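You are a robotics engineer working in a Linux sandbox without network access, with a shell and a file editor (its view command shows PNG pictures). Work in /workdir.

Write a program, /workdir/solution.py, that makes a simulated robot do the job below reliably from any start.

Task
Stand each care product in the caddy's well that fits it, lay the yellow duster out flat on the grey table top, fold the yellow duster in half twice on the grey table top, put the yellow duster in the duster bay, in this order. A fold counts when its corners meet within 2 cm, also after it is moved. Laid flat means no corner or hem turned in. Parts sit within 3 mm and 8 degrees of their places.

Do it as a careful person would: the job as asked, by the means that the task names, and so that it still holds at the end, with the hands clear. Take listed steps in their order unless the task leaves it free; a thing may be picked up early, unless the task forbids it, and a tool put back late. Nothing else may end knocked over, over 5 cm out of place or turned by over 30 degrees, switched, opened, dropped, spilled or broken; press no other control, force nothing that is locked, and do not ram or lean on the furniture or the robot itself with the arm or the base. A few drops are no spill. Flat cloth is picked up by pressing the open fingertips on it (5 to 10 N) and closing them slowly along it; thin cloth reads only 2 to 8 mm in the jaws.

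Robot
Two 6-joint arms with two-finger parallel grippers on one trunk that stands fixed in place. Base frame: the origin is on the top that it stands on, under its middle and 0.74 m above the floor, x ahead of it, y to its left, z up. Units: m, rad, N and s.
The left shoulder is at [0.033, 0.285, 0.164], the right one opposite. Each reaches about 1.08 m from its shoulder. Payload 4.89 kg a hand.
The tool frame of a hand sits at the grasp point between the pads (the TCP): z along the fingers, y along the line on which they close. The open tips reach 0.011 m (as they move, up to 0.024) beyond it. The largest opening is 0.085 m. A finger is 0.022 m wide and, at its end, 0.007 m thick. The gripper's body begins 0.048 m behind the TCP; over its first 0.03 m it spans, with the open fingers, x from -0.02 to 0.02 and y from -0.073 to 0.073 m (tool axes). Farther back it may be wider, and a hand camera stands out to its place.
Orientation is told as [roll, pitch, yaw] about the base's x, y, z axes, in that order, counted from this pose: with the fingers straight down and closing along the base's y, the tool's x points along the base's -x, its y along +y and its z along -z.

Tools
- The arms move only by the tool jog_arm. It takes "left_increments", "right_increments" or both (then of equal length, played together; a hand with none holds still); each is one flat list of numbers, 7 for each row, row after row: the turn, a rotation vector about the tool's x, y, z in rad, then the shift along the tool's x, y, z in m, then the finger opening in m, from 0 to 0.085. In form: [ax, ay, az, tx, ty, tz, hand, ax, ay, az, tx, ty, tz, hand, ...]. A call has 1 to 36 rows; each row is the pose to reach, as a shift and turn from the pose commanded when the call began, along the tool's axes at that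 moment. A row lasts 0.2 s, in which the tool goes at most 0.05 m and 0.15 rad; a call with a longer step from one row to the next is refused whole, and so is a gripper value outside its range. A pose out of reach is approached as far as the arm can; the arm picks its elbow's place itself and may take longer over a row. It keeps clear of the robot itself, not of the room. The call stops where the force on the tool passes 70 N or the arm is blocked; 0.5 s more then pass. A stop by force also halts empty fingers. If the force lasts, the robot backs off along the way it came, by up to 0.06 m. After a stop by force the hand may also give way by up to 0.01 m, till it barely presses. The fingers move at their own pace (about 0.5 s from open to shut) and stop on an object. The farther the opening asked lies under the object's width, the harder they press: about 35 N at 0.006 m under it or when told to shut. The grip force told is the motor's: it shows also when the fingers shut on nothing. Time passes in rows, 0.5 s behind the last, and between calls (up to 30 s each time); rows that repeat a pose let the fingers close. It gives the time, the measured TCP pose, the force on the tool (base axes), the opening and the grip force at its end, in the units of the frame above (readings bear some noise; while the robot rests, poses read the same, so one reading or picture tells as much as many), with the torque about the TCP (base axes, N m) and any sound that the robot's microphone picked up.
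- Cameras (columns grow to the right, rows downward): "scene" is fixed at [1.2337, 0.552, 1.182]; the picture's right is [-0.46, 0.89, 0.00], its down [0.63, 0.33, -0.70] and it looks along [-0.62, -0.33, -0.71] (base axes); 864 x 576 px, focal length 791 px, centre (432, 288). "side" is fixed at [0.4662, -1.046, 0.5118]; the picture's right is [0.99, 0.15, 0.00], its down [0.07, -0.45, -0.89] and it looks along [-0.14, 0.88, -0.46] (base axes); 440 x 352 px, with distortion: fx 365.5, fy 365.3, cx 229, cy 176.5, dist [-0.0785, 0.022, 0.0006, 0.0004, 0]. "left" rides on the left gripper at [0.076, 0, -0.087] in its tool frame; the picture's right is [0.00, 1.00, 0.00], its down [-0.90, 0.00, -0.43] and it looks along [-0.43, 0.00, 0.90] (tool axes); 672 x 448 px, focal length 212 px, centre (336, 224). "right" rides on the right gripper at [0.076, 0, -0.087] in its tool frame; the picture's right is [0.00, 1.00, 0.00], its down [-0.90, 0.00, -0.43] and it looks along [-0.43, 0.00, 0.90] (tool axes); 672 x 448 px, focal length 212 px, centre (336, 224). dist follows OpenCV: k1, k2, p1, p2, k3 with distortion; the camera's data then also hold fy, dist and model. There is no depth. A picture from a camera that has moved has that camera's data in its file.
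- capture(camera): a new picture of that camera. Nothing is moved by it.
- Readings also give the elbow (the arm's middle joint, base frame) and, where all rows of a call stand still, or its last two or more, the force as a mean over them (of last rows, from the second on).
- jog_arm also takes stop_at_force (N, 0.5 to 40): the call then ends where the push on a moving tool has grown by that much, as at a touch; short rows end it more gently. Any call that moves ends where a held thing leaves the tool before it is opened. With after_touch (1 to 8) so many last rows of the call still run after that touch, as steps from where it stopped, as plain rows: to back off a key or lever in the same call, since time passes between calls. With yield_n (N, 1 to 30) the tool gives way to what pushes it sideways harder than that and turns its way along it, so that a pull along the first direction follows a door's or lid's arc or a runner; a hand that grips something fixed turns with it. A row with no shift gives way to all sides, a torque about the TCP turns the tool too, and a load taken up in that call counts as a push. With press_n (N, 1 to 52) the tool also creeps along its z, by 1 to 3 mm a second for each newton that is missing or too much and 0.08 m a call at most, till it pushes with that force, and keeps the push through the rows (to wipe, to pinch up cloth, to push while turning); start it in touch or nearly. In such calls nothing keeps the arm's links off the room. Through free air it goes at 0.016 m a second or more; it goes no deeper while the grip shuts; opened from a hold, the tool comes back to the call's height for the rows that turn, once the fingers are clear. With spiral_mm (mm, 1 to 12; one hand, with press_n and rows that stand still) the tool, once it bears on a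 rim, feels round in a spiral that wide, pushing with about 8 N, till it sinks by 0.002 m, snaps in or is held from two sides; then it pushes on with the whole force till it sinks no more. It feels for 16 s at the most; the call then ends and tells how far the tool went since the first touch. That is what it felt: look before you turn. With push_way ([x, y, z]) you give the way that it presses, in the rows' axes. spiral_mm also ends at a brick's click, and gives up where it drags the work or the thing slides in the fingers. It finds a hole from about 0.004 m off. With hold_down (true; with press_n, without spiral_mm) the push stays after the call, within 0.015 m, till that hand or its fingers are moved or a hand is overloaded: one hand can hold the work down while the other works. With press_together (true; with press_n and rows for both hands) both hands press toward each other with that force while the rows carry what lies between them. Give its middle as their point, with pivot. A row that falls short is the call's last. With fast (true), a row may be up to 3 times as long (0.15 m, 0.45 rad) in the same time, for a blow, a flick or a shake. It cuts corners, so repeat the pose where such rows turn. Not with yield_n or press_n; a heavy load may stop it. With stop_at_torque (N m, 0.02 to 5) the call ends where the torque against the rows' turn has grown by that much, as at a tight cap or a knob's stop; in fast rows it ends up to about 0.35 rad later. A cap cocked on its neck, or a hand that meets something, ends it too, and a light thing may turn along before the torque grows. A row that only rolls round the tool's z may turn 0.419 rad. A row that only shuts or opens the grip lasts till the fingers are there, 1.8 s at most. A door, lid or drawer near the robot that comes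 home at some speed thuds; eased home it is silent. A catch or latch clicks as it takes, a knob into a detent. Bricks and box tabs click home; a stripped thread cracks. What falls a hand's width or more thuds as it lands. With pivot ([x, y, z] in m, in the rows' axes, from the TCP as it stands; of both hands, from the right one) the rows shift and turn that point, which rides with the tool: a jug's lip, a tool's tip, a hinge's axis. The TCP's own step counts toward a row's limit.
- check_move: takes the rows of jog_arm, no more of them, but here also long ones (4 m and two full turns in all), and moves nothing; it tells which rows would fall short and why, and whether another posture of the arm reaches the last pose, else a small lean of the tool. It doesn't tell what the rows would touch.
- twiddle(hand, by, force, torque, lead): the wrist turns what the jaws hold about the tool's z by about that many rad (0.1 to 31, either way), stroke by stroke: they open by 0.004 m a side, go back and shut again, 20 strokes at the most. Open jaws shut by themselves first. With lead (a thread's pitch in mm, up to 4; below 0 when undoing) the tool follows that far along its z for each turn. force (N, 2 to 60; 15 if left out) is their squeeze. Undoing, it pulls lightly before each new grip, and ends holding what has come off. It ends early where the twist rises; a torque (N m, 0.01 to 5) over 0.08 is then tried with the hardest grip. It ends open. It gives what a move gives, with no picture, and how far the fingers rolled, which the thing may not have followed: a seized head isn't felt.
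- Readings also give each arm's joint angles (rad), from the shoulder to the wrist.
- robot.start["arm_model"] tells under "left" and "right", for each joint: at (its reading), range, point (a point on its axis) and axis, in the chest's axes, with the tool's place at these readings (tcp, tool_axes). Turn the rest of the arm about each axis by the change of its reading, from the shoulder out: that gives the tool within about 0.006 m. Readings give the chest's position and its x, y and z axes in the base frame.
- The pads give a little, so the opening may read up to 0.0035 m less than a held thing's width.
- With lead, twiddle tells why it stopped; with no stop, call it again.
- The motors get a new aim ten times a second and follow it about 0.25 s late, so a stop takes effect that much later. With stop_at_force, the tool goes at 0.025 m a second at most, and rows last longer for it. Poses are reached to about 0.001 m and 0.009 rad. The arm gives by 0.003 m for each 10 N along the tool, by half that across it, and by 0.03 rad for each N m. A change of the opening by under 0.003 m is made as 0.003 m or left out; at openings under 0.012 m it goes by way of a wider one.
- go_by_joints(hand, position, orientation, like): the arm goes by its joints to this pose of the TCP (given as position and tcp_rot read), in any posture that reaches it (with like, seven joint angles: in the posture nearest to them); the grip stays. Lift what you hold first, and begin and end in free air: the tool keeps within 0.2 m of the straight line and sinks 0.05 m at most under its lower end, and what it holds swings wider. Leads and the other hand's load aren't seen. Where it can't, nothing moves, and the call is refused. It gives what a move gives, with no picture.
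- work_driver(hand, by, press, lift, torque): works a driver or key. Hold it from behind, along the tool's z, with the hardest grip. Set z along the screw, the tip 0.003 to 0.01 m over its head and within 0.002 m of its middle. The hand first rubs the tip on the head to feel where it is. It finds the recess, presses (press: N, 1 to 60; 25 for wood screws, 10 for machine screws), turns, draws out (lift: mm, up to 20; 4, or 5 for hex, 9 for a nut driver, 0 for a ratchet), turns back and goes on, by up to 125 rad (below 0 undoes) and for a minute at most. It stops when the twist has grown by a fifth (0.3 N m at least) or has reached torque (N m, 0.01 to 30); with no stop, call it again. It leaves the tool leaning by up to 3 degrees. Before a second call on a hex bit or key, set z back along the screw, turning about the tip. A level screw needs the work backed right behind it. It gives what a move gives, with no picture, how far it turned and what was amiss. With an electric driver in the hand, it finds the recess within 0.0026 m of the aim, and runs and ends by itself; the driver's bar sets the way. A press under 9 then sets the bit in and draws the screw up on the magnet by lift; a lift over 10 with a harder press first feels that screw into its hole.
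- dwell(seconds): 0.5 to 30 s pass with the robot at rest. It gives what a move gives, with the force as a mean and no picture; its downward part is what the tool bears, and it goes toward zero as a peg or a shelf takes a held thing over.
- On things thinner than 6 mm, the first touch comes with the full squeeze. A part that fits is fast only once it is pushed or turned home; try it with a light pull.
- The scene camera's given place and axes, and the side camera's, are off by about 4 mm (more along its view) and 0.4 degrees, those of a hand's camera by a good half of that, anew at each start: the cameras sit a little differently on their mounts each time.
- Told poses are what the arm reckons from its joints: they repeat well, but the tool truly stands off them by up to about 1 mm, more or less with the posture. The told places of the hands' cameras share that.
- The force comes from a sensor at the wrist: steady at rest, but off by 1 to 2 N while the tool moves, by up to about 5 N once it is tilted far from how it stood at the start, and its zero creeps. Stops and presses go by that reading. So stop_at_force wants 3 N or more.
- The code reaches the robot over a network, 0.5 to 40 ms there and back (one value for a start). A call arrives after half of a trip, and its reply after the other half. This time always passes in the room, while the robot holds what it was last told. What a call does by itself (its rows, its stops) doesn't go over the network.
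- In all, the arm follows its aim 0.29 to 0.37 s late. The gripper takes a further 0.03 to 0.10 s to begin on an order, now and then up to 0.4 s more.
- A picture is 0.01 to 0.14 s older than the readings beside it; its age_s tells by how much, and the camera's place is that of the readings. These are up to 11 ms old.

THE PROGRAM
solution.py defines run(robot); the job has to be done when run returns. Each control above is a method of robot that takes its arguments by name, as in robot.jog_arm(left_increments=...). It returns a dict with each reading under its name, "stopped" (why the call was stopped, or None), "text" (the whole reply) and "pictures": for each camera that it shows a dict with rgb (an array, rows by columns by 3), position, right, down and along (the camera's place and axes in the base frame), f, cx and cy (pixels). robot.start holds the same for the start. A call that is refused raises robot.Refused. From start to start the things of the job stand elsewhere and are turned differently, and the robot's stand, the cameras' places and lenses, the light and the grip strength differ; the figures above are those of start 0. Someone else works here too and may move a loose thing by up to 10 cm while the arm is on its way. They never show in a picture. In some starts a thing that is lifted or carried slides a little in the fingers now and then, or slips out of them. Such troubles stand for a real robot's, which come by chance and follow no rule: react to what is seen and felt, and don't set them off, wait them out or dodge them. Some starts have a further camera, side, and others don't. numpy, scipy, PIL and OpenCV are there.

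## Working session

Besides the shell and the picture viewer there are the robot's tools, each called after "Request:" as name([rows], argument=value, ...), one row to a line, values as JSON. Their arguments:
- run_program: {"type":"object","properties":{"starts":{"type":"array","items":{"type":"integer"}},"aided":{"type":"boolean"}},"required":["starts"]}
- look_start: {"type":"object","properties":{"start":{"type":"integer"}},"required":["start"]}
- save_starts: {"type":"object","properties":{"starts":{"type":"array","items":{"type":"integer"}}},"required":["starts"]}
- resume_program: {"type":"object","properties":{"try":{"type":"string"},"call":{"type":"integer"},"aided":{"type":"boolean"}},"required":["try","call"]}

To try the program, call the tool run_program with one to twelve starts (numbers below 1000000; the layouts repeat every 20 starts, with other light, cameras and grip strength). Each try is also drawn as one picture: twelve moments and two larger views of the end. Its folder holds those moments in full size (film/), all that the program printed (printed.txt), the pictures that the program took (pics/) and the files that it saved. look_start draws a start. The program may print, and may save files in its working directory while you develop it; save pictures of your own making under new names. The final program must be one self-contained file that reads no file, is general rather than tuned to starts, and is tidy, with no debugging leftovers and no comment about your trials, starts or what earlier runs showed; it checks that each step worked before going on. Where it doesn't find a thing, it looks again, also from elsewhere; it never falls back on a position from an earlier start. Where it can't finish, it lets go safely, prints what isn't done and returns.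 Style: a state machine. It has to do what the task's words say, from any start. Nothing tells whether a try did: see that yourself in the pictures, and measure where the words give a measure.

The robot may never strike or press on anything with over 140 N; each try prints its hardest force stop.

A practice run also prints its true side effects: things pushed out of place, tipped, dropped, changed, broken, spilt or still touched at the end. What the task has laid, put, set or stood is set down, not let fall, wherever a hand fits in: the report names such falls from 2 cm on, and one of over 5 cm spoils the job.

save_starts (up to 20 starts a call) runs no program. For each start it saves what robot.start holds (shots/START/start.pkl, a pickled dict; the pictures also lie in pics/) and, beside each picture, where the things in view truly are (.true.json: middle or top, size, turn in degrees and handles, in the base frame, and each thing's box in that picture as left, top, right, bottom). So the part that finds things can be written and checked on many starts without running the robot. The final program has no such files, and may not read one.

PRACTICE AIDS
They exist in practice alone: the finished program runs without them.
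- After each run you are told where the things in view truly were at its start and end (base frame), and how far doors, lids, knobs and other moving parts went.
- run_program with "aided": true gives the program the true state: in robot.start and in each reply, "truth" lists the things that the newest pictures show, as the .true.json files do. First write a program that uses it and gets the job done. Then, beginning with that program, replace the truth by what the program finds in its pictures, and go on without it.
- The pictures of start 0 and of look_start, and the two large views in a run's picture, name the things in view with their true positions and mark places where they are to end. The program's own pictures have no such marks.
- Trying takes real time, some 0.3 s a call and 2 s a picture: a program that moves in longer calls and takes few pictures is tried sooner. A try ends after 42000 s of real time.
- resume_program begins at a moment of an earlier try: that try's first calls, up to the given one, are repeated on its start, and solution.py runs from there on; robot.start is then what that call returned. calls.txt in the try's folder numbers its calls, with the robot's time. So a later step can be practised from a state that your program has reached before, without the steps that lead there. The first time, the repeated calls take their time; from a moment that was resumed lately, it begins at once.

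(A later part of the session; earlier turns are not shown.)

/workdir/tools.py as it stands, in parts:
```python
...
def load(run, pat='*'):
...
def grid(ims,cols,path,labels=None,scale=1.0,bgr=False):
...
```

```bash
cd /workdir && cat src/20_things.py src/30_motion.py src/50_plan.py
```

```text
# ---------------------------------------------------------------- the things


@dataclass(frozen=True)
class Kind:
    """A product: its outline as (height, radius), and its well in the caddy's frame."""
    name: str
    outline: tuple
    grip_height: float
    well: tuple
    well_radius: float
    square: bool = False

    @property
    def height(self):
        return self.outline[-1][0]

    @property
    def radius(self):
        return max(r for _, r in self.outline)

    def radius_at(self, height):
        return np.interp(height, *zip(*self.outline))

    @property
    def width(self):
        return 2 * float(self.radius_at(self.grip_height))


def millimetres(*pairs):
    return tuple((a / 1000, b / 1000) for a, b in pairs)


KINDS = (
    Kind("beeswax tin", millimetres((0, 27.5), (33, 27.5), (33.1, 28), (43, 28)), 0.038, (0.0225, 0.0), 0.0285),
    Kind("paint pot", millimetres((0, 23), (55, 23), (55.1, 23.5), (59, 23.5)), 0.047, (-0.026, 0.077), 0.024),
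    Kind("filler stick", millimetres((0, 9), (60, 9)), 0.047, (0.033, 0.0735), 0.0098, square=True),
    Kind("scratch pen", millimetres((0, 8), (45, 8), (45.1, 8.5), (75, 8.5)), 0.060, (-0.038, 0.020), 0.0092),
    Kind("glue bottle", millimetres((0, 15), (58, 15), (65, 7), (88, 2.5)), 0.048, (0.031, -0.074), 0.0157),
    Kind("oil bottle", millimetres((0, 19), (78, 19), (88, 11), (89, 12.5), (105, 12.5)), 0.064, (-0.029, -0.0795), 0.0197),
    Kind("wax brush", millimetres((0, 11), (75, 11), (95, 12.5), (106, 8)), 0.066, (-0.037, -0.025), 0.0118),
)
BLOCK_HALF, BLOCK_TOP, WELL_FLOOR = (0.06, 0.11), 0.028, 0.006
BAY_MIDDLE, BAY_HALF, BAY_FLOOR = (0.162, 0.0), (0.102, 0.104), 0.006
WALL, WALL_TOP = 0.006, 0.034


@dataclass
class Product:
    """Where a product is: the middle of its foot, its axis and its turn."""
    kind: Kind
    foot: np.ndarray
    axis: np.ndarray
    turn: float = 0.0

    @property
    def upright(self):
        return self.axis[2] > 0.95

    def point(self, height):
        return self.foot + height * self.axis

    def distance(self, points):
        offset = points - self.foot
        high = offset @ self.axis
        out = norm(offset - high[..., None] * self.axis)
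        kind, result = self.kind, np.inf
        for (low, r0), (top, r1) in zip(kind.outline, kind.outline[1:]):
            radius = max(r0, r1) * (1.3 if kind.square else 1.0)
            result = np.minimum(result, box_distance(out - radius, np.maximum(high - top, low - high)))
        return result


def box_distance(*beyond):
    beyond = np.stack(beyond, -1)
    return norm(np.maximum(beyond, 0)) + np.minimum(beyond.max(-1), 0)


@dataclass
class Caddy:
    """The caddy's frame: the middle of its block of wells, x towards the bay."""
    place: np.ndarray
    turn: float

    def to_base(self, points):
        points = np.array(points, float)
        x = direction(self.turn)
        points[..., :2] = self.place + points[..., :1] * x + points[..., 1:2] * across(x)
        return points

    def from_base(self, points):
        x, offset = direction(self.turn), points[..., :2] - self.place
        return offset @ x, offset @ across(x)

    def seat(self, kind):
        return Product(kind, self.to_base([*kind.well, WELL_FLOOR]), UP, self.turn)

    def distance(self, points):
        (x, y), z = self.from_base(points), points[..., 2]
        block = box_distance(np.abs(x) - BLOCK_HALF[0], np.abs(y) - BLOCK_HALF[1], z - BLOCK_TOP)
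        bay = box_distance(np.abs(x - BAY_MIDDLE[0]) - BAY_HALF[0], np.abs(y) - BAY_HALF[1])
        return np.minimum(block, box_distance(np.abs(bay - WALL / 2) - WALL / 2, z - WALL_TOP))


def room_gap(balls, things):
    centres, radii = balls
    gaps = [(thing.distance(centres) - radii).min(-1) for thing in things]
    return np.minimum.reduce(gaps + [np.full(centres.shape[:-2], 1.0)])


# ---------------------------------------------------------------- moving

ROWS_PER_CALL, ROW_SHIFT, ROW_TURN = 36, 0.045, 0.135
OWN_MARGIN, ARMS_MARGIN = 0.012, 0.02


def row_count(a, b, step=ROW_SHIFT):
    turn = Rotation.from_matrix(tool_axes(a).T @ tool_axes(b)).magnitude()
    turn = max(turn, norm(b[3:] - a[3:]))
    return max(1, math.ceil(norm(b[:3] - a[:3]) / step - 1e-6), math.ceil(turn / ROW_TURN))


def traced(poses, step=ROW_SHIFT):
    """All rows along straight lines through these poses, the first included."""
    lines = [np.linspace(a, b, row_count(a, b, step) + 1)[1:] for a, b in zip(poses, poses[1:])]
    return np.concatenate([np.asarray(poses[:1], float)] + lines)


class Hands:
    """Drives the two hands and keeps track of what they were told."""

    def __init__(self, robot):
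        self.robot = robot
        self.arm = {hand: Arm(robot.start, hand) for hand in HANDS}
        self.reading = dict(robot.start)
        self.aim = {hand: self.pose(hand) for hand in HANDS}
        self.opening = {hand: min(self.width(hand), OPEN) for hand in HANDS}

    def pose(self, hand):
        roll, pitch, yaw = self.reading[f"{hand}_tcp_rot"]
        return self.arm[hand].unwound(make_pose(self.reading[f"{hand}_position"], yaw, pitch, roll))

    def width(self, hand):
        return self.reading[f"{hand}_width"]

    def body(self, hand, pose=None):
        return self.arm[hand].body(self.aim[hand] if pose is None else pose, self.opening[hand])

    def call(self, name, **arguments):
        try:
            reply = getattr(self.robot, name)(**arguments)
        except self.robot.Refused as refusal:
            raise Trouble(f"{name} was refused: {refusal}") from refusal
        self.reading.update(reply)
        return reply

    def increments(self, hand, poses, openings):
        axes = tool_axes(self.aim[hand])
        turns = Rotation.from_matrix(axes.T @ tool_axes(poses)).as_rotvec()
        shifts = (poses[:, :3] - self.aim[hand][:3]) @ axes
        return np.column_stack([turns, shifts, np.clip(openings, 0, OPEN)]).ravel().tolist()

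    def play(self, rows, openings=None, **options):
        """Play rows of poses for one hand or both; tells why they stopped, or None."""
        count = len(next(iter(rows.values())))
        openings = {hand: np.broadcast_to((openings or {}).get(hand, self.opening[hand]), count)
                    for hand in rows}
        for first in range(0, count, ROWS_PER_CALL):
            part = slice(first, first + ROWS_PER_CALL)
            lists = {f"{hand}_increments": self.increments(hand, np.asarray(poses[part]), openings[hand][part])
                     for hand, poses in rows.items()}
            stopped = self.call("jog_arm", **lists, **options)["stopped"]
            for hand, poses in rows.items():
                self.aim[hand], self.opening[hand] = np.array(poses[part][-1]), float(openings[hand][part][-1])
                self.follow(hand, bool(stopped) or "press_n" in options)
            if stopped:
                return stopped
        return None

    def follow(self, hand, cut_short):
        """Take the aim from the readings where the rows no longer tell it."""
        pose = self.pose(hand)
        if norm(pose[3:] - self.aim[hand][3:]) > 0.03:
            self.aim[hand] = pose
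        elif cut_short or norm(pose[:3] - self.aim[hand][:3]) > 0.006:
            self.aim[hand][:3] = pose[:3]

    def move(self, paths, step=ROW_SHIFT, openings=None, **options):
        """Go through lists of poses, the hands in step; tells why it stopped, or None."""
        paths = {hand: [self.aim[hand], *np.reshape(path, (-1, 6))] for hand, path in paths.items()}
        rows = {hand: [] for hand in paths}
        for leg in range(1, max(map(len, paths.values()))):
            ends = {hand: (path[min(leg, len(path)) - 1], path[min(leg, len(path) - 1)])
                    for hand, path in paths.items()}
            count = max(row_count(a, b, step) for a, b in ends.values())
            for hand, (a, b) in ends.items():
                rows[hand] += list(np.linspace(a, b, count + 1)[1:])
        return self.play(rows, openings, **options)

    def go(self, paths, step=ROW_SHIFT, openings=None):
        """A move through free air, which has to arrive."""
        stopped = self.move(paths, step, openings)
        if stopped:
            raise Trouble(stopped)
        for hand, path in paths.items():
            if norm(self.pose(hand)[:3] - np.reshape(path, (-1, 6))[-1, :3]) > 0.015:
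                raise Trouble(f"the {hand} hand fell short")

    def settle(self, hand, pose, tolerance=0.0003):
        """Nudge the hand until its reading, not only its aim, is at this pose."""
        for _ in range(3):
            error = pose - self.pose(hand)
            if norm(error[:2]) < tolerance and abs(error[2]) < 3 * tolerance:
                return
            self.go({hand: moved(self.aim[hand], error[:3])})

    def grip(self, openings):
        return self.play({hand: [self.aim[hand]] for hand in openings}, openings)

    def gap(self, hand, poses, opening, things, other=None):
        """The room that each pose leaves; below zero it must not be used."""
        body = self.arm[hand].body(poses, opening)
        balls = whole(body)
        other = whole(self.body(OTHER[hand], other))
        above_table = (body["hand"][0][..., 2] - body["hand"][1]).min(-1) + 0.012
        return np.minimum.reduce([own_gap(body) - OWN_MARGIN, ball_gap(balls, other) - ARMS_MARGIN,
                                  room_gap(balls, things), above_table])

    def route(self, hand, start, goal, things, lowest=0.0, other=None):
        """The shortest of a few simple ways between two poses that keeps clear."""
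        ways = [[goal]]
        for z in (max(start[2], goal[2], lowest), 0.22, 0.32, 0.42):
            first, last = moved(start, z=max(z, start[2])), moved(goal, z=max(z, goal[2]))
            ways.append([first, last, goal])
            for x, share in itertools.product((0.36, 0.48), (0.15, 0.5, 0.85)):
                via = first + share * (last - first)
                via[0] = max(via[0], x)
                ways += [[via, goal], [first, via, last, goal]]
        lengths = [len(traced([start] + way)) for way in ways]
        ends = self.gap(hand, np.array([start, goal]), self.opening[hand], things, other)
        for index in np.argsort(lengths, kind="stable"):
            poses = traced([start] + ways[index], 0.02)
            if poses[:, 2].min() < lowest - 1e-6:
                continue
            gaps = self.gap(hand, poses, self.opening[hand], things, other)
            if gaps.min() >= min(0.008, ends.min() - 0.001):
                return ways[index]
        return None

    def travel(self, hand, goal, things, opening=None, lowest=0.0):
        goal = self.arm[hand].unwound(goal)
        way = self.route(hand, self.aim[hand], goal, things, lowest)
        if way is None:
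            raise Trouble(f"no clear way for the {hand} hand")
        self.go({hand: way}, openings=None if opening is None else {hand: opening})


# ---------------------------------------------------------------- planning the grips

PARKED = {"left": make_pose([0.50, 0.50, 0.40]), "right": make_pose([0.50, -0.50, 0.40])}
PITCHES = (0.0, 0.26, -0.2, 0.45, -0.35, 0.7, 0.95)
PAD_INSET, PICK_PLAY, PLACE_PLAY = 0.010, 0.028, 0.010
CARRY_FOOT = 0.135


def hold_pose(product, yaw, pitch):
    """The pose in which the pads lie on a standing product at its grip height."""
    kind = product.kind
    pose = make_pose(product.point(kind.grip_height), yaw, pitch)
    pose[..., :3] -= (tip_length(kind.width) - PAD_INSET) * tool_axes(pose)[..., 2]
    return pose


def best_hold(hands, hand, product, pitch, play, things):
    """The best (cost, pose) for holding a standing product from above, or None."""
    arm, kind = hands.arm[hand], product.kind
    yaws = product.turn + np.arange(4) * math.pi / 2 if kind.square else np.arange(24) * math.pi / 12
    poses = arm.unwound(hold_pose(product, yaws, pitch))
    opening = min(OPEN, kind.width + play)
    rises = (0.0, 0.025, 0.05, CARRY_FOOT - product.foot[2])
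    column = np.array([moved(poses, (0, 0, rise)) for rise in rises])
    gaps = hands.gap(hand, column, opening, things, PARKED[OTHER[hand]]).min(0)
    costs = (np.maximum(0.014 - gaps, 0) * 150 + 0.15 * np.abs(poses[:, 3]) + 2.0 * abs(pitch)
             + np.where(gaps < 0.002, np.inf, 0))
    best = np.argmin(costs)
    return (costs[best], poses[best]) if np.isfinite(costs[best]) else None


def plan_transfer(hands, product, seat, things):
    """The (cost, hand, pick pose, place pose) that takes a product to a seat, or None."""
    plans = []
    for pitch, hand in itertools.product(PITCHES, HANDS):
        if plans and min(plan[0] for plan in plans) < 4.0 * abs(pitch):
            continue
        pick = best_hold(hands, hand, product, pitch, PICK_PLAY, things)
        place = pick and best_hold(hands, hand, seat, pitch, PLACE_PLAY, things)
        if place:
            change = 0.0 if norm(hands.aim[OTHER[hand]] - PARKED[OTHER[hand]]) < 0.05 else 0.4
            plans.append((pick[0] + place[0] + change, hand, pick[1], place[1]))
    return min(plans, key=lambda plan: plan[0], default=None)
```

```bash
cd /workdir && cat exp/dev.py exp/e3.py tools.py
```

```text
import pickle, time
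NAMES={'beeswax tin':'beeswax tin','paint pot':'touch-up paint pot','filler stick':'wax filler stick','scratch pen':'scratch pen','glue bottle':'glue bottle','oil bottle':'oak oil bottle','wax brush':'wax brush'}
TRUTH={}
def log(H,*a):
    print('[%.1f]'%H.reading['time'],*[np.round(x,4).tolist() if isinstance(x,np.ndarray) else x for x in a])
_n=[0]
def snap(H,cam,tag):
    r=H.call('capture',camera=cam); p=dict(r['pictures'][cam]); _n[0]+=1
    for t in r.get('truth') or []:
        o=TRUTH.get(t['name'])
        if o and 'centre' in o and 'tilt' in o and norm(np.subtract(o['centre'],t['centre']))>.004: log(H,'   truth moved',t['name'],o['centre'],'->',t['centre'],t['tilt'])
        TRUTH[t['name']]=t
    p.update(cam=cam,tag=tag,truth=dict(TRUTH),seen=[t['name'] for t in r.get('truth') or []],poses={h:H.pose(h) for h in HANDS},aims=dict(H.aim),widths={h:H.width(h) for h in HANDS},time=H.reading['time'])
    p['png']=cv2.imencode('.png',p['rgb'][:,:,::-1])[1]; q=dict(p); del q['rgb']
    pickle.dump(q,open('cap_%03d_%s.pkl'%(_n[0],tag.replace(' ','_')),'wb'))
    return p
def true_product(k):
    t=TRUTH[NAMES[k.name]]
    return Product(k,at_height(t['centre'],t['foot_top_z'][0]),UP,math.radians(t['yaw']))
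def look_poses(H,hand,target,things,dist=0.19):
    yaw,pitch=np.meshgrid(np.arange(12)*math.pi/6,(0,-.3,.3,-.55))
    poses=make_pose([0,0,0],yaw.ravel(),pitch.ravel()); A=tool_axes(poses)
    poses[:,:3]=target-A@(np.array([.076,0,-.087])+dist*unit([-.2,0,1]))
    poses=H.arm[hand].unwound(poses)
    ok=H.gap(hand,poses,OPEN,things,PARKED[OTHER[hand]])>.015
    return poses[ok]
def run(robot):
    H=Hands(robot)
    for t in robot.start['truth']: TRUTH[t['name']]=t
    cad=Caddy(np.array(TRUTH['oak caddy']['centre'][:2])-[0.105,0],0.0)
    things=lambda *ex:[cad]+[true_product(k) for k in KINDS if k not in ex and NAMES[k.name] in TRUTH]
    for l,r in (((.48,.33,.30,0,.15,0),(.52,-.28,.26,0,.1,0)),((.50,.50,.40,0,0,0),(.36,-.28,.26,0,.45,0)),(None,(.42,-.10,.26,.3,.3,0))):
        H.go({'right':np.array(r,float),**({'left':np.array(l,float)} if l else {})},openings={'left':OPEN,'right':OPEN})
        log(H,'err',H.pose('right')-H.aim['right'])
        if l: snap(H,'left','survey')
        snap(H,'right','survey')
    for r in ((.45,-.52,.26,-.4,.4,0),):
        try: H.travel('right',np.array(r,float),things()); snap(H,'right','extra')
        except Trouble as e: log(H,e)
    snap(H,'scene','scene')
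    def park(h):
        if norm(H.aim[h]-PARKED[h])>.01: H.travel(h,PARKED[h],things())
    for hand in HANDS:
        park(OTHER[hand])
        C=look_poses(H,hand,at_height(cad.place,.028),things()); used=[]
        for j in range(3):
            cost=np.abs(C[:,4])+(.1*np.abs(C[:,3]) if not used else -np.min([np.minimum(np.abs(wrap(C[:,3]-u[3])),1.6) for u in used],0)+.1*np.abs(C[:,3]-used[-1][3]))
            used.append(C[np.argmin(cost)])
            try: H.travel(hand,used[-1],things()); snap(H,hand,'calib'); log(H,'calib',hand,used[-1],H.pose(hand)-H.aim[hand])
            except Trouble as e: log(H,e)
    for k in KINDS:
      for attempt in range(2):
        try:
            P=true_product(k)
            if TRUTH[NAMES[k.name]]['tilt']>10: log(H,'tipped',k.name); break
            pl=plan_transfer(H,P,cad.seat(k),things(k))
            if not pl: log(H,'no plan',k.name); break
            c,hand,a,b=pl; log(H,'PLAN',k.name,hand,a,b)
            park(OTHER[hand]); w=min(OPEN,k.width+PICK_PLAY)
            H.travel(hand,moved(a,(0,0,k.height-k.grip_height+.035)),things(),w)
            snap(H,hand,'hover '+k.name)
            if norm(true_product(k).foot-P.foot)>.004: continue
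            s=H.move({hand:a},stop_at_force=5); log(H,'down',s,H.pose(hand)-a)
            H.settle(hand,a)
            snap(H,hand,'around '+k.name)
            if norm(true_product(k).foot-P.foot)>.004:
                H.go({hand:moved(a,(0,0,.1))}); continue
            H.grip({hand:k.width-.005}); log(H,'grip',H.width(hand),H.reading[hand+'_gripper_force'],H.reading[hand+'_wrist_force'])
            snap(H,hand,'gripped '+k.name)
            H.go({hand:moved(a,(0,0,CARRY_FOOT))}); log(H,'lifted',H.width(hand),H.reading[hand+'_gripper_force'],H.reading[hand+'_wrist_force'])
            snap(H,hand,'lifted '+k.name)
            H.travel(hand,moved(b,(0,0,CARRY_FOOT-.006)),things(k),lowest=a[2]+CARRY_FOOT-.007)
            snap(H,hand,'over '+k.name)
            top=moved(b,(0,0,BLOCK_TOP-WELL_FLOOR+.006))
            H.go({hand:top}); log(H,'above',H.pose(hand)-top); H.settle(hand,top); log(H,'settled',H.pose(hand)-top,H.width(hand))
            snap(H,hand,'above '+k.name); log(H,TRUTH[NAMES[k.name]])
            s=H.move({hand:moved(H.aim[hand],z=b[2]-.003)},stop_at_force=5); log(H,'insert',bool(s),H.pose(hand)-b,H.reading[hand+'_wrist_force'])
            if H.pose(hand)[2]-b[2]>.008:
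                snap(H,hand,'rim '+k.name)
                way=(tool_axes(H.aim[hand]).T@-UP).tolist()
                s=H.play({hand:[H.aim[hand]]*2},press_n=8,spiral_mm=4,push_way=way); log(H,'spiral',s,H.pose(hand)-b,H.reading[hand+'_wrist_force']); print(H.reading['text'][:500])
                if H.pose(hand)[2]-b[2]>.003:
                    s=H.move({hand:moved(H.aim[hand],z=b[2]-.003)},stop_at_force=6); log(H,'insert2',bool(s),H.pose(hand)-b,H.reading[hand+'_wrist_force'])
            snap(H,hand,'in '+k.name)
            H.grip({hand:k.width+PLACE_PLAY})
            H.go({hand:moved(H.aim[hand],(0,0,.11))})
            snap(H,hand,'left '+k.name); log(H,'END',k.name,TRUTH[NAMES[k.name]]['centre'],TRUTH[NAMES[k.name]]['tilt'],cad.seat(k).foot)
            break
        except Trouble as e:
            log(H,'TROUBLE',e); print(H.reading['text'][:300]); snap(H,hand,'trouble '+k.name); snap(H,'scene','trouble scene')
            H.grip({hand:OPEN}); H.move({hand:moved(H.aim[hand],z=.25)}); snap(H,hand,'trouble2 '+k.name)
    for h in HANDS: park(h)
    snap(H,'scene','scene')
import pickle, glob, json, cv2, numpy as np, os, sys
def load(run, pat='*'):
    out=[]
    for f in sorted(glob.glob(f'{run}/pics/{pat}.json')):
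        if 'true' in f: continue
        c=json.load(open(f))
        for k in ('position','right','down','along'): c[k]=np.array(c[k])
        c['rgb']=cv2.imread(f[:-5]+'.png')[:,:,::-1].copy(); c['name']=os.path.basename(f)[:-5]
        out.append(c)
    return out
def grid(ims,cols,path,labels=None,scale=1.0,bgr=False):
    ims=[(i if i.ndim==3 else cv2.cvtColor(i.astype('u1'),cv2.COLOR_GRAY2BGR)) for i in ims]
    ims=[np.ascontiguousarray(i if bgr else i[:,:,::-1]).copy() for i in ims]
    if scale!=1: ims=[cv2.resize(i,None,fx=scale,fy=scale,interpolation=cv2.INTER_AREA if scale<1 else cv2.INTER_CUBIC) for i in ims]
    h=max(i.shape[0] for i in ims); w=max(i.shape[1] for i in ims)
    rows=(len(ims)+cols-1)//cols
    G=np.zeros((rows*h,cols*w,3),'u1')
    for k,i in enumerate(ims):
        if labels: cv2.putText(i,str(labels[k]),(4,16),0,.5,(0,0,255),1,cv2.LINE_AA)
        G[k//cols*h:k//cols*h+i.shape[0],k%cols*w:k%cols*w+i.shape[1]]=i
    cv2.imwrite(path,G)
if __name__=='__main__':
    run=sorted(glob.glob('runs/'+sys.argv[1]+'*'))[0]
    sel=sys.argv[2] if len(sys.argv)>2 else '*'
    cs=[c for s in sel.split(',') for c in load(run,s)]
    cs=[c for c in cs if not c['name'].startswith('000') or sel!='*']
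    cs.sort(key=lambda c:c['name'])
    sc=float(sys.argv[3]) if len(sys.argv)>3 else 1; cols=int(sys.argv[4]) if len(sys.argv)>4 else 3
    ims=[c['rgb'] if c['rgb'].shape[1]==672 else cv2.resize(c['rgb'],(672,448),interpolation=cv2.INTER_AREA) for c in cs]
    grid(ims,cols,'v/g.png',[c['name'] for c in cs],sc)
def proj(c,P):
    Q=np.asarray(P,float)-c['position']; z=Q@c['along']
    return np.stack([c['cx']+c['f']*(Q@c['right'])/z-.5,c['cy']+c['f']*(Q@c['down'])/z-.5],-1)
def rect(c,x0,x1,y0,y1,z,res):
    X,Y=np.meshgrid(np.arange(x0,x1,res),np.arange(y0,y1,res),indexing='ij')
    uv=proj(c,np.stack([X,Y,0*X+z],-1)).astype('f4')
    return cv2.remap(c['rgb'],uv[...,0],uv[...,1],cv2.INTER_CUBIC)
def caps(run,pat='*'):
    out=[]
    for f in sorted(glob.glob(f'{run}/cap_*_{pat}.pkl')):
        c=pickle.load(open(f,'rb')); c['rgb']=cv2.imdecode(c['png'],1)[:,:,::-1].copy(); c['file']=f; out.append(c)
    return out
```

View /workdir/start0/pics/000_scene.png

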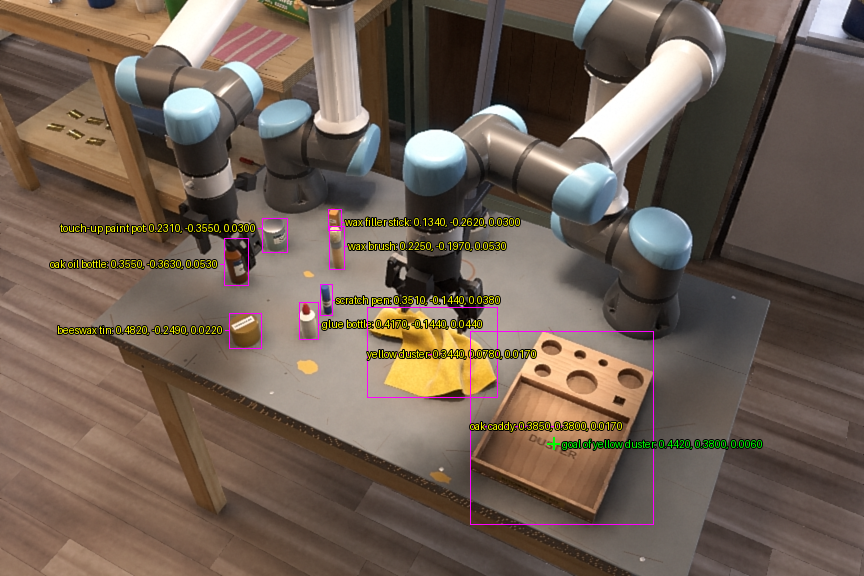

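View /workdir/v/dusters.png

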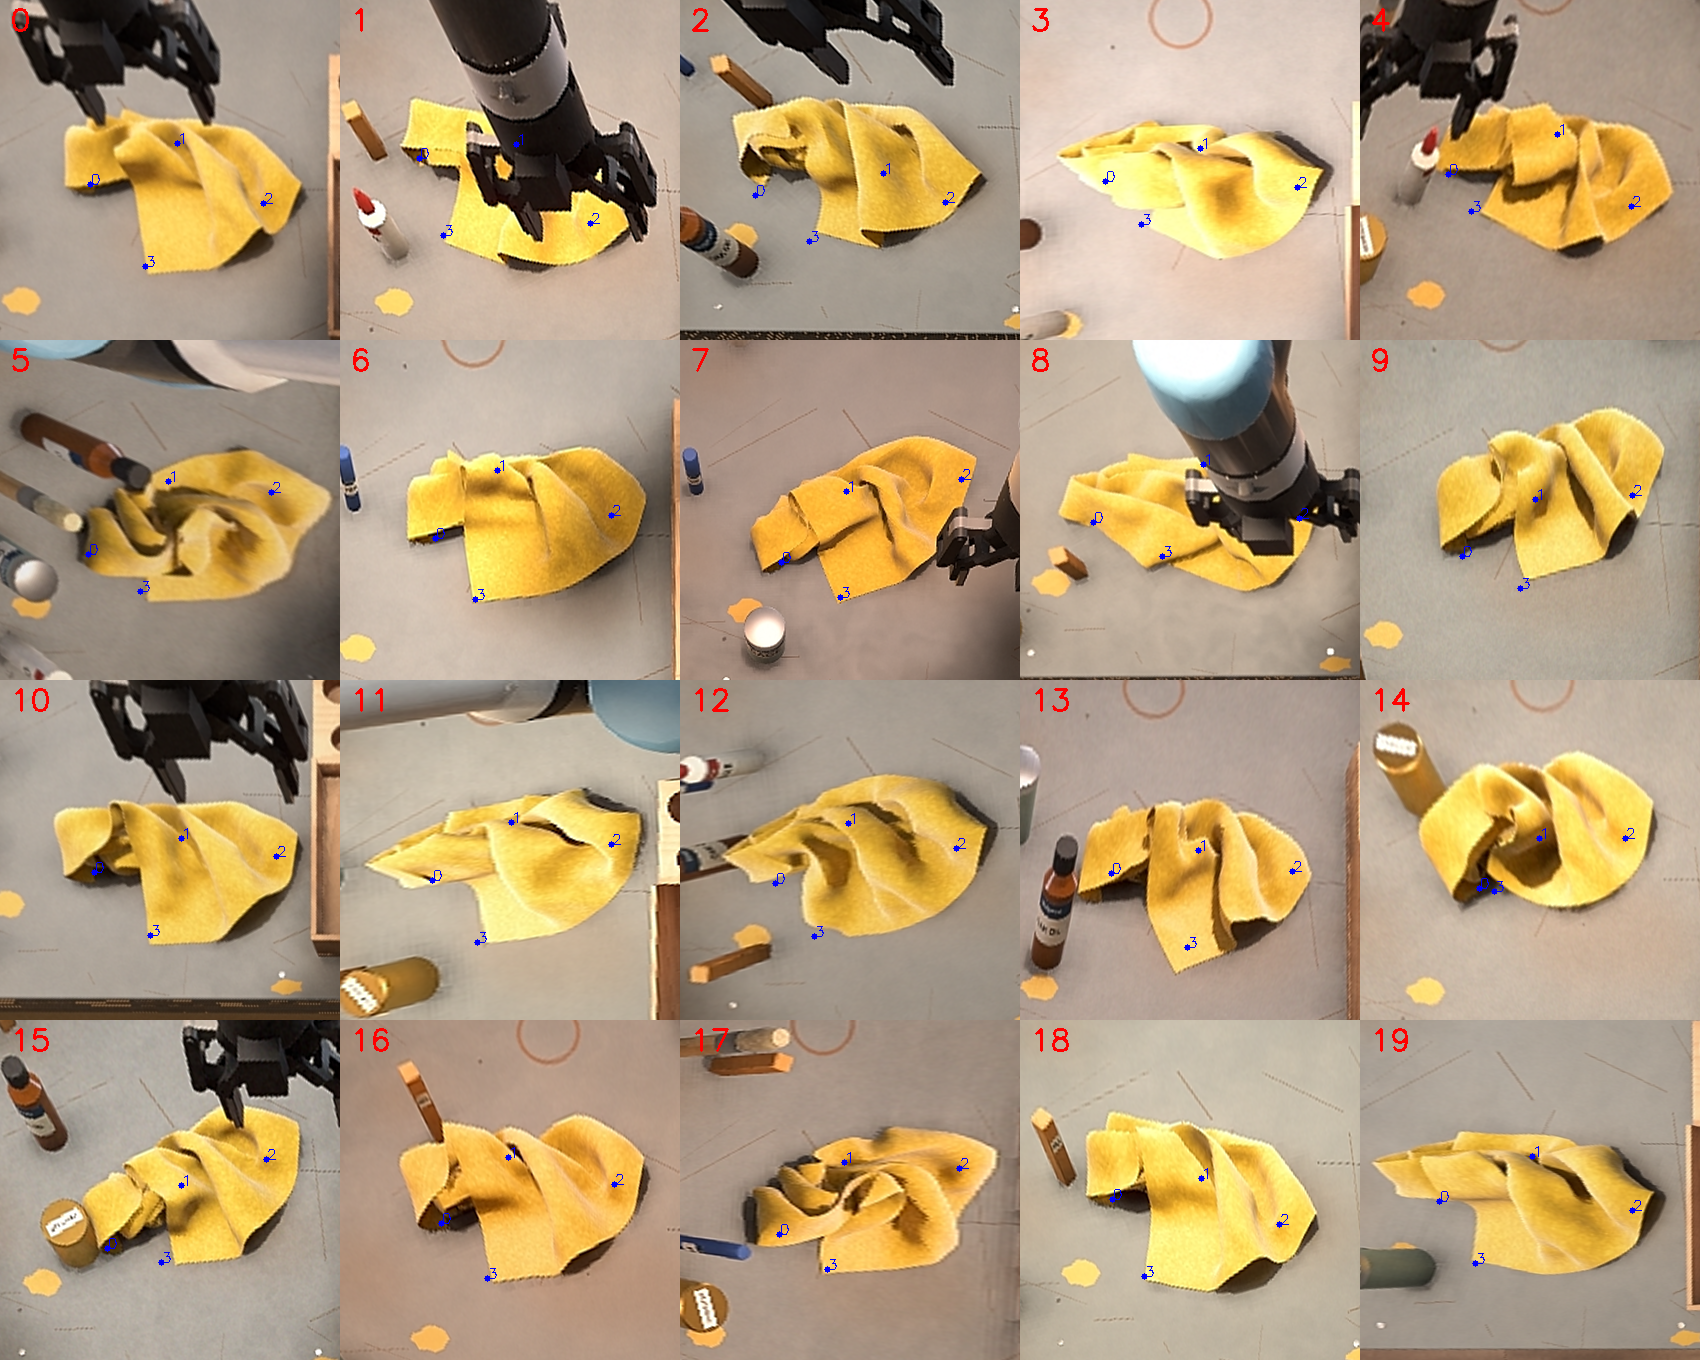

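```bash
cd /workdir && cat exp/base0.py exp/e2.py; ls runs/003_start0/pics runs/003_start0; cat runs/003_start0/printed.txt | head -60; cat shots/0/pics/000_scene.true.json | head -c 3500
```

```text
import math, time, pickle, os, json
import numpy as np, cv2
from scipy.spatial.transform import Rotation as Rot

R_DOWN = np.diag([-1.0, 1.0, -1.0])
def rpy2R(rpy): return Rot.from_euler('xyz', rpy).as_matrix() @ R_DOWN
def R2rpy(R): return Rot.from_matrix(R @ R_DOWN).as_euler('xyz')
def ori(yaw=0.0, pitch=0.0, roll=0.0): return rpy2R([roll, pitch, yaw])

class Bot:
    def __init__(s, robot):
        s.r = robot; s.last = dict(robot.start); s.n = 0
        s.grip = {h: min(0.085, s.last[h + '_width']) for h in ('left', 'right')}
        s.t0 = time.time(); s.log = []
    def pose(s, h): return np.array(s.last[h + '_position']), rpy2R(s.last[h + '_tcp_rot'])
    def note(s, r):
        s.last.update({k: v for k, v in r.items()}); return r
    def rows(s, h, pts, grips):
        p0, R0 = s.pose(h); out = []
        for (p, R), g in zip(pts, grips):
            out += list(Rot.from_matrix(R0.T @ R).as_rotvec()) + list(R0.T @ (np.array(p) - p0)) + [g]
        return [float(x) for x in out]
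    def go(s, step=0.045, turn=0.14, nmin=1, kw={}, **T):
        # T: hand -> (p,R,g) or list of these
        T = {h: (v if isinstance(v, list) else [v]) for h, v in T.items()}
        cur = {h: s.pose(h) for h in T}; P = {h: [] for h in T}; G = {h: [] for h in T}
        for k in range(len(next(iter(T.values())))):
            n = nmin; tg = {}
            for h in T:
                p, R, g = T[h][k]
                p = cur[h][0] if p is None else np.array(p, float); R = cur[h][1] if R is None else R
                rv = Rot.from_matrix(cur[h][1].T @ R).as_rotvec()
                n = max(n, math.ceil(np.linalg.norm(p - cur[h][0]) / step), math.ceil(np.linalg.norm(rv) / turn))
                if g is not None: s.grip[h] = g
                tg[h] = (p, R, rv)
            for h in T:
                p, R, rv = tg[h]
                for i in range(1, n + 1):
                    P[h].append((cur[h][0] + (p - cur[h][0]) * i / n, cur[h][1] @ Rot.from_rotvec(rv * i / n).as_matrix())); G[h].append(s.grip[h])
                cur[h] = (p, R)
        N = len(next(iter(P.values())))
        for a in range(0, N, 36):
            t = time.time()
            r = s.note(s.r.jog_arm(**{h + '_increments': s.rows(h, P[h][a:a + 36], G[h][a:a + 36]) for h in T}, **kw))
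            print('jog n=%d t=%.1f real=%.1f' % (min(36, N - a), r['time'], time.time() - t), r['stopped'], *[(h, r[h + '_position'], r[h + '_wrist_force'], r[h + '_width'], r[h+'_gripper_force']) for h in T], list(r.get('pictures', {})))
            if r['stopped']: break
        return r
    def cap(s, c, tag=''):
        t = time.time()
        r = s.note(s.r.capture(camera=c)); p = dict(r['pictures'][c]); s.n += 1
        p['truth'] = r.get('truth'); p['tag'] = tag; p['cam'] = c
        p['state'] = {k: v for k, v in s.last.items() if k.startswith(('left', 'right', 'time'))}
        pickle.dump(p, open('cap_%03d_%s.pkl' % (s.n, c), 'wb'))
        print('cap', s.n, c, tag, 'real=%.1f' % (time.time() - t))
        return p
    def truth(s):
        t = s.last.get('truth') or []
        if isinstance(t, dict): t = t.get('things', t)
        return {x['name']: x for x in t}
def pinch(b, h, xy, yaw, w=0.04, f=7):
    b.go(**{h: [([xy[0], xy[1], 0.10], ori(yaw), w), ([xy[0], xy[1], 0.032], ori(yaw), w)]})
    b.cap(h, 'pre')
    b.go(kw=dict(stop_at_force=4), **{h: ([xy[0], xy[1], 0.010], ori(yaw), w)})
    rows = []
    for g in [w, w] + list(np.linspace(w, 0, 9)[1:]) + [0, 0]: rows += [0, 0, 0, 0, 0, 0, float(g)]
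    t = time.time()
    r = b.note(b.r.jog_arm(**{h + '_increments': rows}, press_n=f)); b.grip[h] = 0
    print(r['text'], time.time() - t)
    b.cap(h, 'pinched')

def run(robot):
    b = Bot(robot)
    d = b.truth()['yellow duster']; print(d)
    c = np.array(d['own_corners'][3][:2]); m = np.array(d['centre'][:2])
    u = (m - c) / np.linalg.norm(m - c)
    ang = math.atan2(u[1], u[0])
    yaw = (ang - math.pi / 2 + math.pi / 2) % math.pi - math.pi / 2
    b.go(right=([0.45, m[1] - 0.35, 0.3], ori(), 0.085), left=([c[0], c[1], 0.25], ori(yaw), 0.04))
    pinch(b, 'left', c + u * 0.025, yaw)
    b.go(left=([c[0], c[1], 0.1], None, 0))
    b.cap('left', 'lift')
    b.go(left=([0.40, m[1], 0.55], ori(), 0), right=([0.45, m[1] - 0.3, 0.25], ori(0, 0, 0.0), 0.085))
    b.cap('left', 'hang'); b.cap('scene', 'hang'); print(b.truth().get('yellow duster'))
    b.go(right=([0.42, m[1] - 0.22, 0.27], ori(math.pi / 2, -1.1), 0.085))
    b.cap('right', 'hang'); print(b.truth().get('yellow duster'))
    b.go(right=([0.45, m[1] - 0.35, 0.3], ori(), 0.085))
    b.go(step=0.025, left=[([0.55, m[1], 0.45], ori(), 0), ([0.5, m[1], 0.3], ori(), 0), ([0.15, m[1], 0.04], ori(), 0)])
    b.go(left=(None, None, 0.05))
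    b.go(left=([0.38, m[1], 0.3], ori(), 0.085))
    b.cap('left', 'laid'); b.cap('scene', 'laid'); print(b.truth().get('yellow duster'))
runs/003_start0:
calls.txt
cap_001_left.pkl
cap_002_left.pkl
cap_003_left.pkl
cap_004_left.pkl
cap_005_scene.pkl
cap_006_right.pkl
cap_007_left.pkl
cap_008_scene.pkl
film
film.png
pics
printed.txt
solution.py

runs/003_start0/pics:
000_left.json
000_left.png
000_right.json
000_right.png
000_scene.json
000_scene.png
000_side.json
000_side.png
003_left.json
003_left.png
008_left.json
008_left.png
010_left.json
010_left.png
012_left.json
012_left.png
013_scene.json
013_scene.png
015_right.json
015_right.png
022_left.json
022_left.png
023_scene.json
023_scene.png
{'name': 'yellow duster', 'centre': [0.344, 0.078, 0.017], 'corners': [[0.458, 0.049, 0.001], [0.361, 0.235, 0.015], [0.275, 0.039, 0.01], [0.359, -0.046, 0.008]], 'top_z': 0.057, 'own_corners': [[0.361, -0.015, 0.001], [0.313, 0.087, 0.001], [0.383, 0.188, 0.001], [0.458, 0.049, 0.001]], 'lies_open': 0.32}
jog n=10 t=2.9 real=8.3 None ('right', [0.4495, -0.2724, 0.2999], [-0.1, -0.1, -0.6], 0.0853, 0.0) ('left', [0.4584, 0.0488, 0.2501], [0.1, 0.4, 0.1], 0.0399, 0.1) []
jog n=6 t=4.8 real=5.4 None ('left', [0.4333, 0.0556, 0.0324], [0.1, 0.0, 0.3], 0.0399, 0.1) []
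cap 1 left pre real=1.5
jog n=1 t=6.2 real=8.7 stopped in row 1 (left hand): the force on the tool changed by as much as was asked; the commanded pose now lies on the row's line, as far along as the tool got ('left', [0.4337, 0.0554, 0.0234], [-0.2, 0.1, 2.1], 0.0403, 0.3) []
time: 14.3
left_position: [0.4336, 0.0548, 0.0249]
left_tcp_rot: [0.0, -0.002, 1.319]
left_wrist_force: [-1.3, 0.8, 6.4]
left_mean force: [-1.29, 0.48, 7.03]
left_wrist_torque: [-0.06, 0.02, 0.03]
left_width: 0.0027
left_gripper_force: 4.4
left_joint angles: [0.515, 0.354, 0.0, 2.07, 2.424, 1.573, 1.836]
left_elbow: [0.1849, 0.341, 0.563]
right_position: [0.4497, -0.2721, 0.2999]
right_tcp_rot: [0.0, 0.0, 0.0]
right_wrist_force: [-0.3, -0.1, -0.6]
right_mean force: [-0.21, -0.18, -0.58]
right_wrist_torque: [0.01, -0.02, 0.0]
right_width: 0.0853
right_gripper_force: 0.3
right_joint angles: [0.035, -0.227, 0.0, 1.89, 1.663, 1.571, 0.037]
right_elbow: [-0.0359, -0.4159, 0.5781]
left joints allow a turn about the tool's z of: [4.887, -1.222]
chest position: [0.0001, -0.0001, 0.164]
chest axes: [[1.0, 0.0, 0.0001], [0.0, 1.0, 0.0], [-0.0001, 0.0, 1.0]] 66.8061170578003
cap 2 left pinched real=1.8
jog n=2 t=15.4 real=12.1 None ('left', [0.4579, 0.0499, 0.0974], [-0.1, 0.2, 0.0], 0.0027, 4.4) []
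cap 3 left lift real=1.4
jog n=11 t=18.4 real=33.7 None ('left', [0.3994, 0.0785, 0.55], [-0.2, 0.2, -0.2], 0.0027, 4.9) ('right', [0.4498, -0.2217, 0.2504], [-0.4, -0.2, -0.4], 0.0853, 0.1) []
cap 4 left hang real=1.7
cap 5 scene hang real=2.2
{'name': 'yellow duster', 'centre': [0.418, 0.077, 0.322], 'corners': [[0.501, 0.031, 0.21], [0.371, 0.15, 0.186], [0.359, 0.046, 0.241], [0.48, 0.002, 0.233]], 'top_z': 0.538, 'own_corners': [[0.425, 0.018, 0.259], [0.436, 0.106, 0.108], [0.391, 0.074, 0.25], [0.406, 0.072, 0.515]], 'lies_open': 0.15}
jog n=14 t=21.9 real=47.7 None ('right', [0.4208, -0.1418, 0.2701], [-1.5, -1.5, -0.1], 0.0853, 0.0) []
cap 6 right hang real=1.8
{'name': 'yellow duster', 'centre': [0.415, 0.081, 0.321], 'corners': [[0.483, 0.078, 0.187], [0.366, 0.153, 0.196], [0.339, 0.045, 0.247], [0.479, 0.011, 0.224]], 'top_z': 0.538, 'own_corners': [[0.4, 0.034, 0.255], [0.444, 0.113, 0.109], [0.393, 0.088, 0.25], [0.406, 0.072, 0.515]], 'lies_open': 0.16}
jog n=14 t=25.6 real=42.3 None ('right', [0.4499, -0.2721, 0.3004], [-0.9, -0.3, -0.4], 0.0853, 0.0) []
jog n=33 t=32.9 real=84.0 None ('left', [0.1495, 0.0765, 0.0399], [0.4, 0.3, 0.8], 0.0027, 4.9) []
jog n=1 t=34.4 real=17.7 None ('left', [0.1496, 0.0765, 0.0399], [0.3, 0.1, 0.7], 0.0504, 0.1) []
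jog n=8 t=36.7 real=8.9 None ('left', [0.3807, 0.0783, 0.3003], [-0.2, 0.0, -0.1], 0.0853, 0.1) []
cap 7 left laid real=1.3
cap 8 scene laid real=1.4
{'name': 'yellow duster', 'centre': [0.327, 0.086, 0.009], 'corners': [[0.45, 0.015, 0.014], [0.504, 0.164, 0.001], [0.14, 0.094, 0.011], [0.136, 0.054, 0.001]], 'top_z': 0.039, 'own_corners': [[0.329, -0.004, 0.001], [0.486, 0.119, 0.001], [0.378, 0.069, 0.001], [0.136, 0.054, 0.001]], 'lies_open': 0.48}
{"time_s": 0.0, "things": [{"name": "oak oil bottle", "centre": [0.355, -0.363, 0.053], "size": [0.038, 0.038, 0.105], "yaw": -158.0, "tilt": 0, "foot_top_z": [0.0, 0.105], "box": [224, 238, 248, 285]}, {"name": "touch-up paint pot", "centre": [0.231, -0.355, 0.03], "size": [0.047, 0.047, 0.059], "yaw": -159.0, "tilt": 0, "foot_top_z": [0.0, 0.059], "box": [262, 218, 287, 252]}, {"name": "wax brush", "centre": [0.225, -0.197, 0.053], "size": [0.025, 0.025, 0.106], "yaw": 57.0, "tilt": 0, "foot_top_z": [0.0, 0.106], "box": [329, 226, 344, 269]}, {"name": "scratch pen", "centre": [0.351, -0.144, 0.038], "size": [0.017, 0.017, 0.075], "yaw": 113.0, "tilt": 0, "foot_top_z": [0.0, 0.075], "box": [320, 284, 332, 315]}, {"name": "beeswax tin", "centre": [0.482, -0.249, 0.022], "size": [0.056, 0.056, 0.043], "yaw": -26.0, "tilt": 0, "foot_top_z": [0.0, 0.043], "box": [229, 313, 261, 348]}, {"name": "glue bottle", "centre": [0.417, -0.144, 0.044], "size": [0.03, 0.03, 0.088], "yaw": -76.0, "tilt": 0, "foot_top_z": [0.0, 0.088], "box": [299, 302, 318, 339]}, {"name": "wax filler stick", "centre": [0.134, -0.262, 0.03], "size": [0.018, 0.018, 0.06], "yaw": 102.0, "tilt": 0, "foot_top_z": [0.0, 0.06], "box": [328, 209, 341, 230]}, {"name": "yellow duster", "centre": [0.344, 0.078, 0.017], "corners": [[0.458, 0.049, 0.001], [0.361, 0.235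, 0.015], [0.275, 0.039, 0.01], [0.359, -0.046, 0.008]], "top_z": 0.057, "own_corners": [[0.361, -0.015, 0.001], [0.313, 0.087, 0.001], [0.383, 0.188, 0.001], [0.458, 0.049, 0.001]], "lies_open": 0.32, "box": [367, 307, 497, 397]}, {"name": "grey table top", "top": [0.25, 0.05, 0.0], "size": [1.18, 0.68], "yaw": 90.0}, {"name": "duster bay", "top": [0.442, 0.38, 0.006], "size": [0.208, 0.204], "yaw": 90.0}, {"name": "oak caddy", "centre": [0.385, 0.38, 0.017], "size": [0.22, 0.33, 0.034], "yaw": 90.0, "tilt": 0, "foot_top_z": [0.0, 0.034], "box": [470, 331, 653, 524]}]}
```

```bash
cd /workdir && python3 -c "
import tools,glob
cs=[c for r in ('runs/003_start0','runs/003_start6') for c in tools.load(r,'0[0-2][1-9]*')+tools.load(r,'010*')]
cs=[c for c in cs if c['name'][:3] in ('008','010','015','022','023','013')]
import cv2
tools.grid([cv2.resize(c['rgb'],(672,448)) for c in cs],3,'v/g.png',[c['name'] for c in cs],0.9)"
```

```text
(no output)
```

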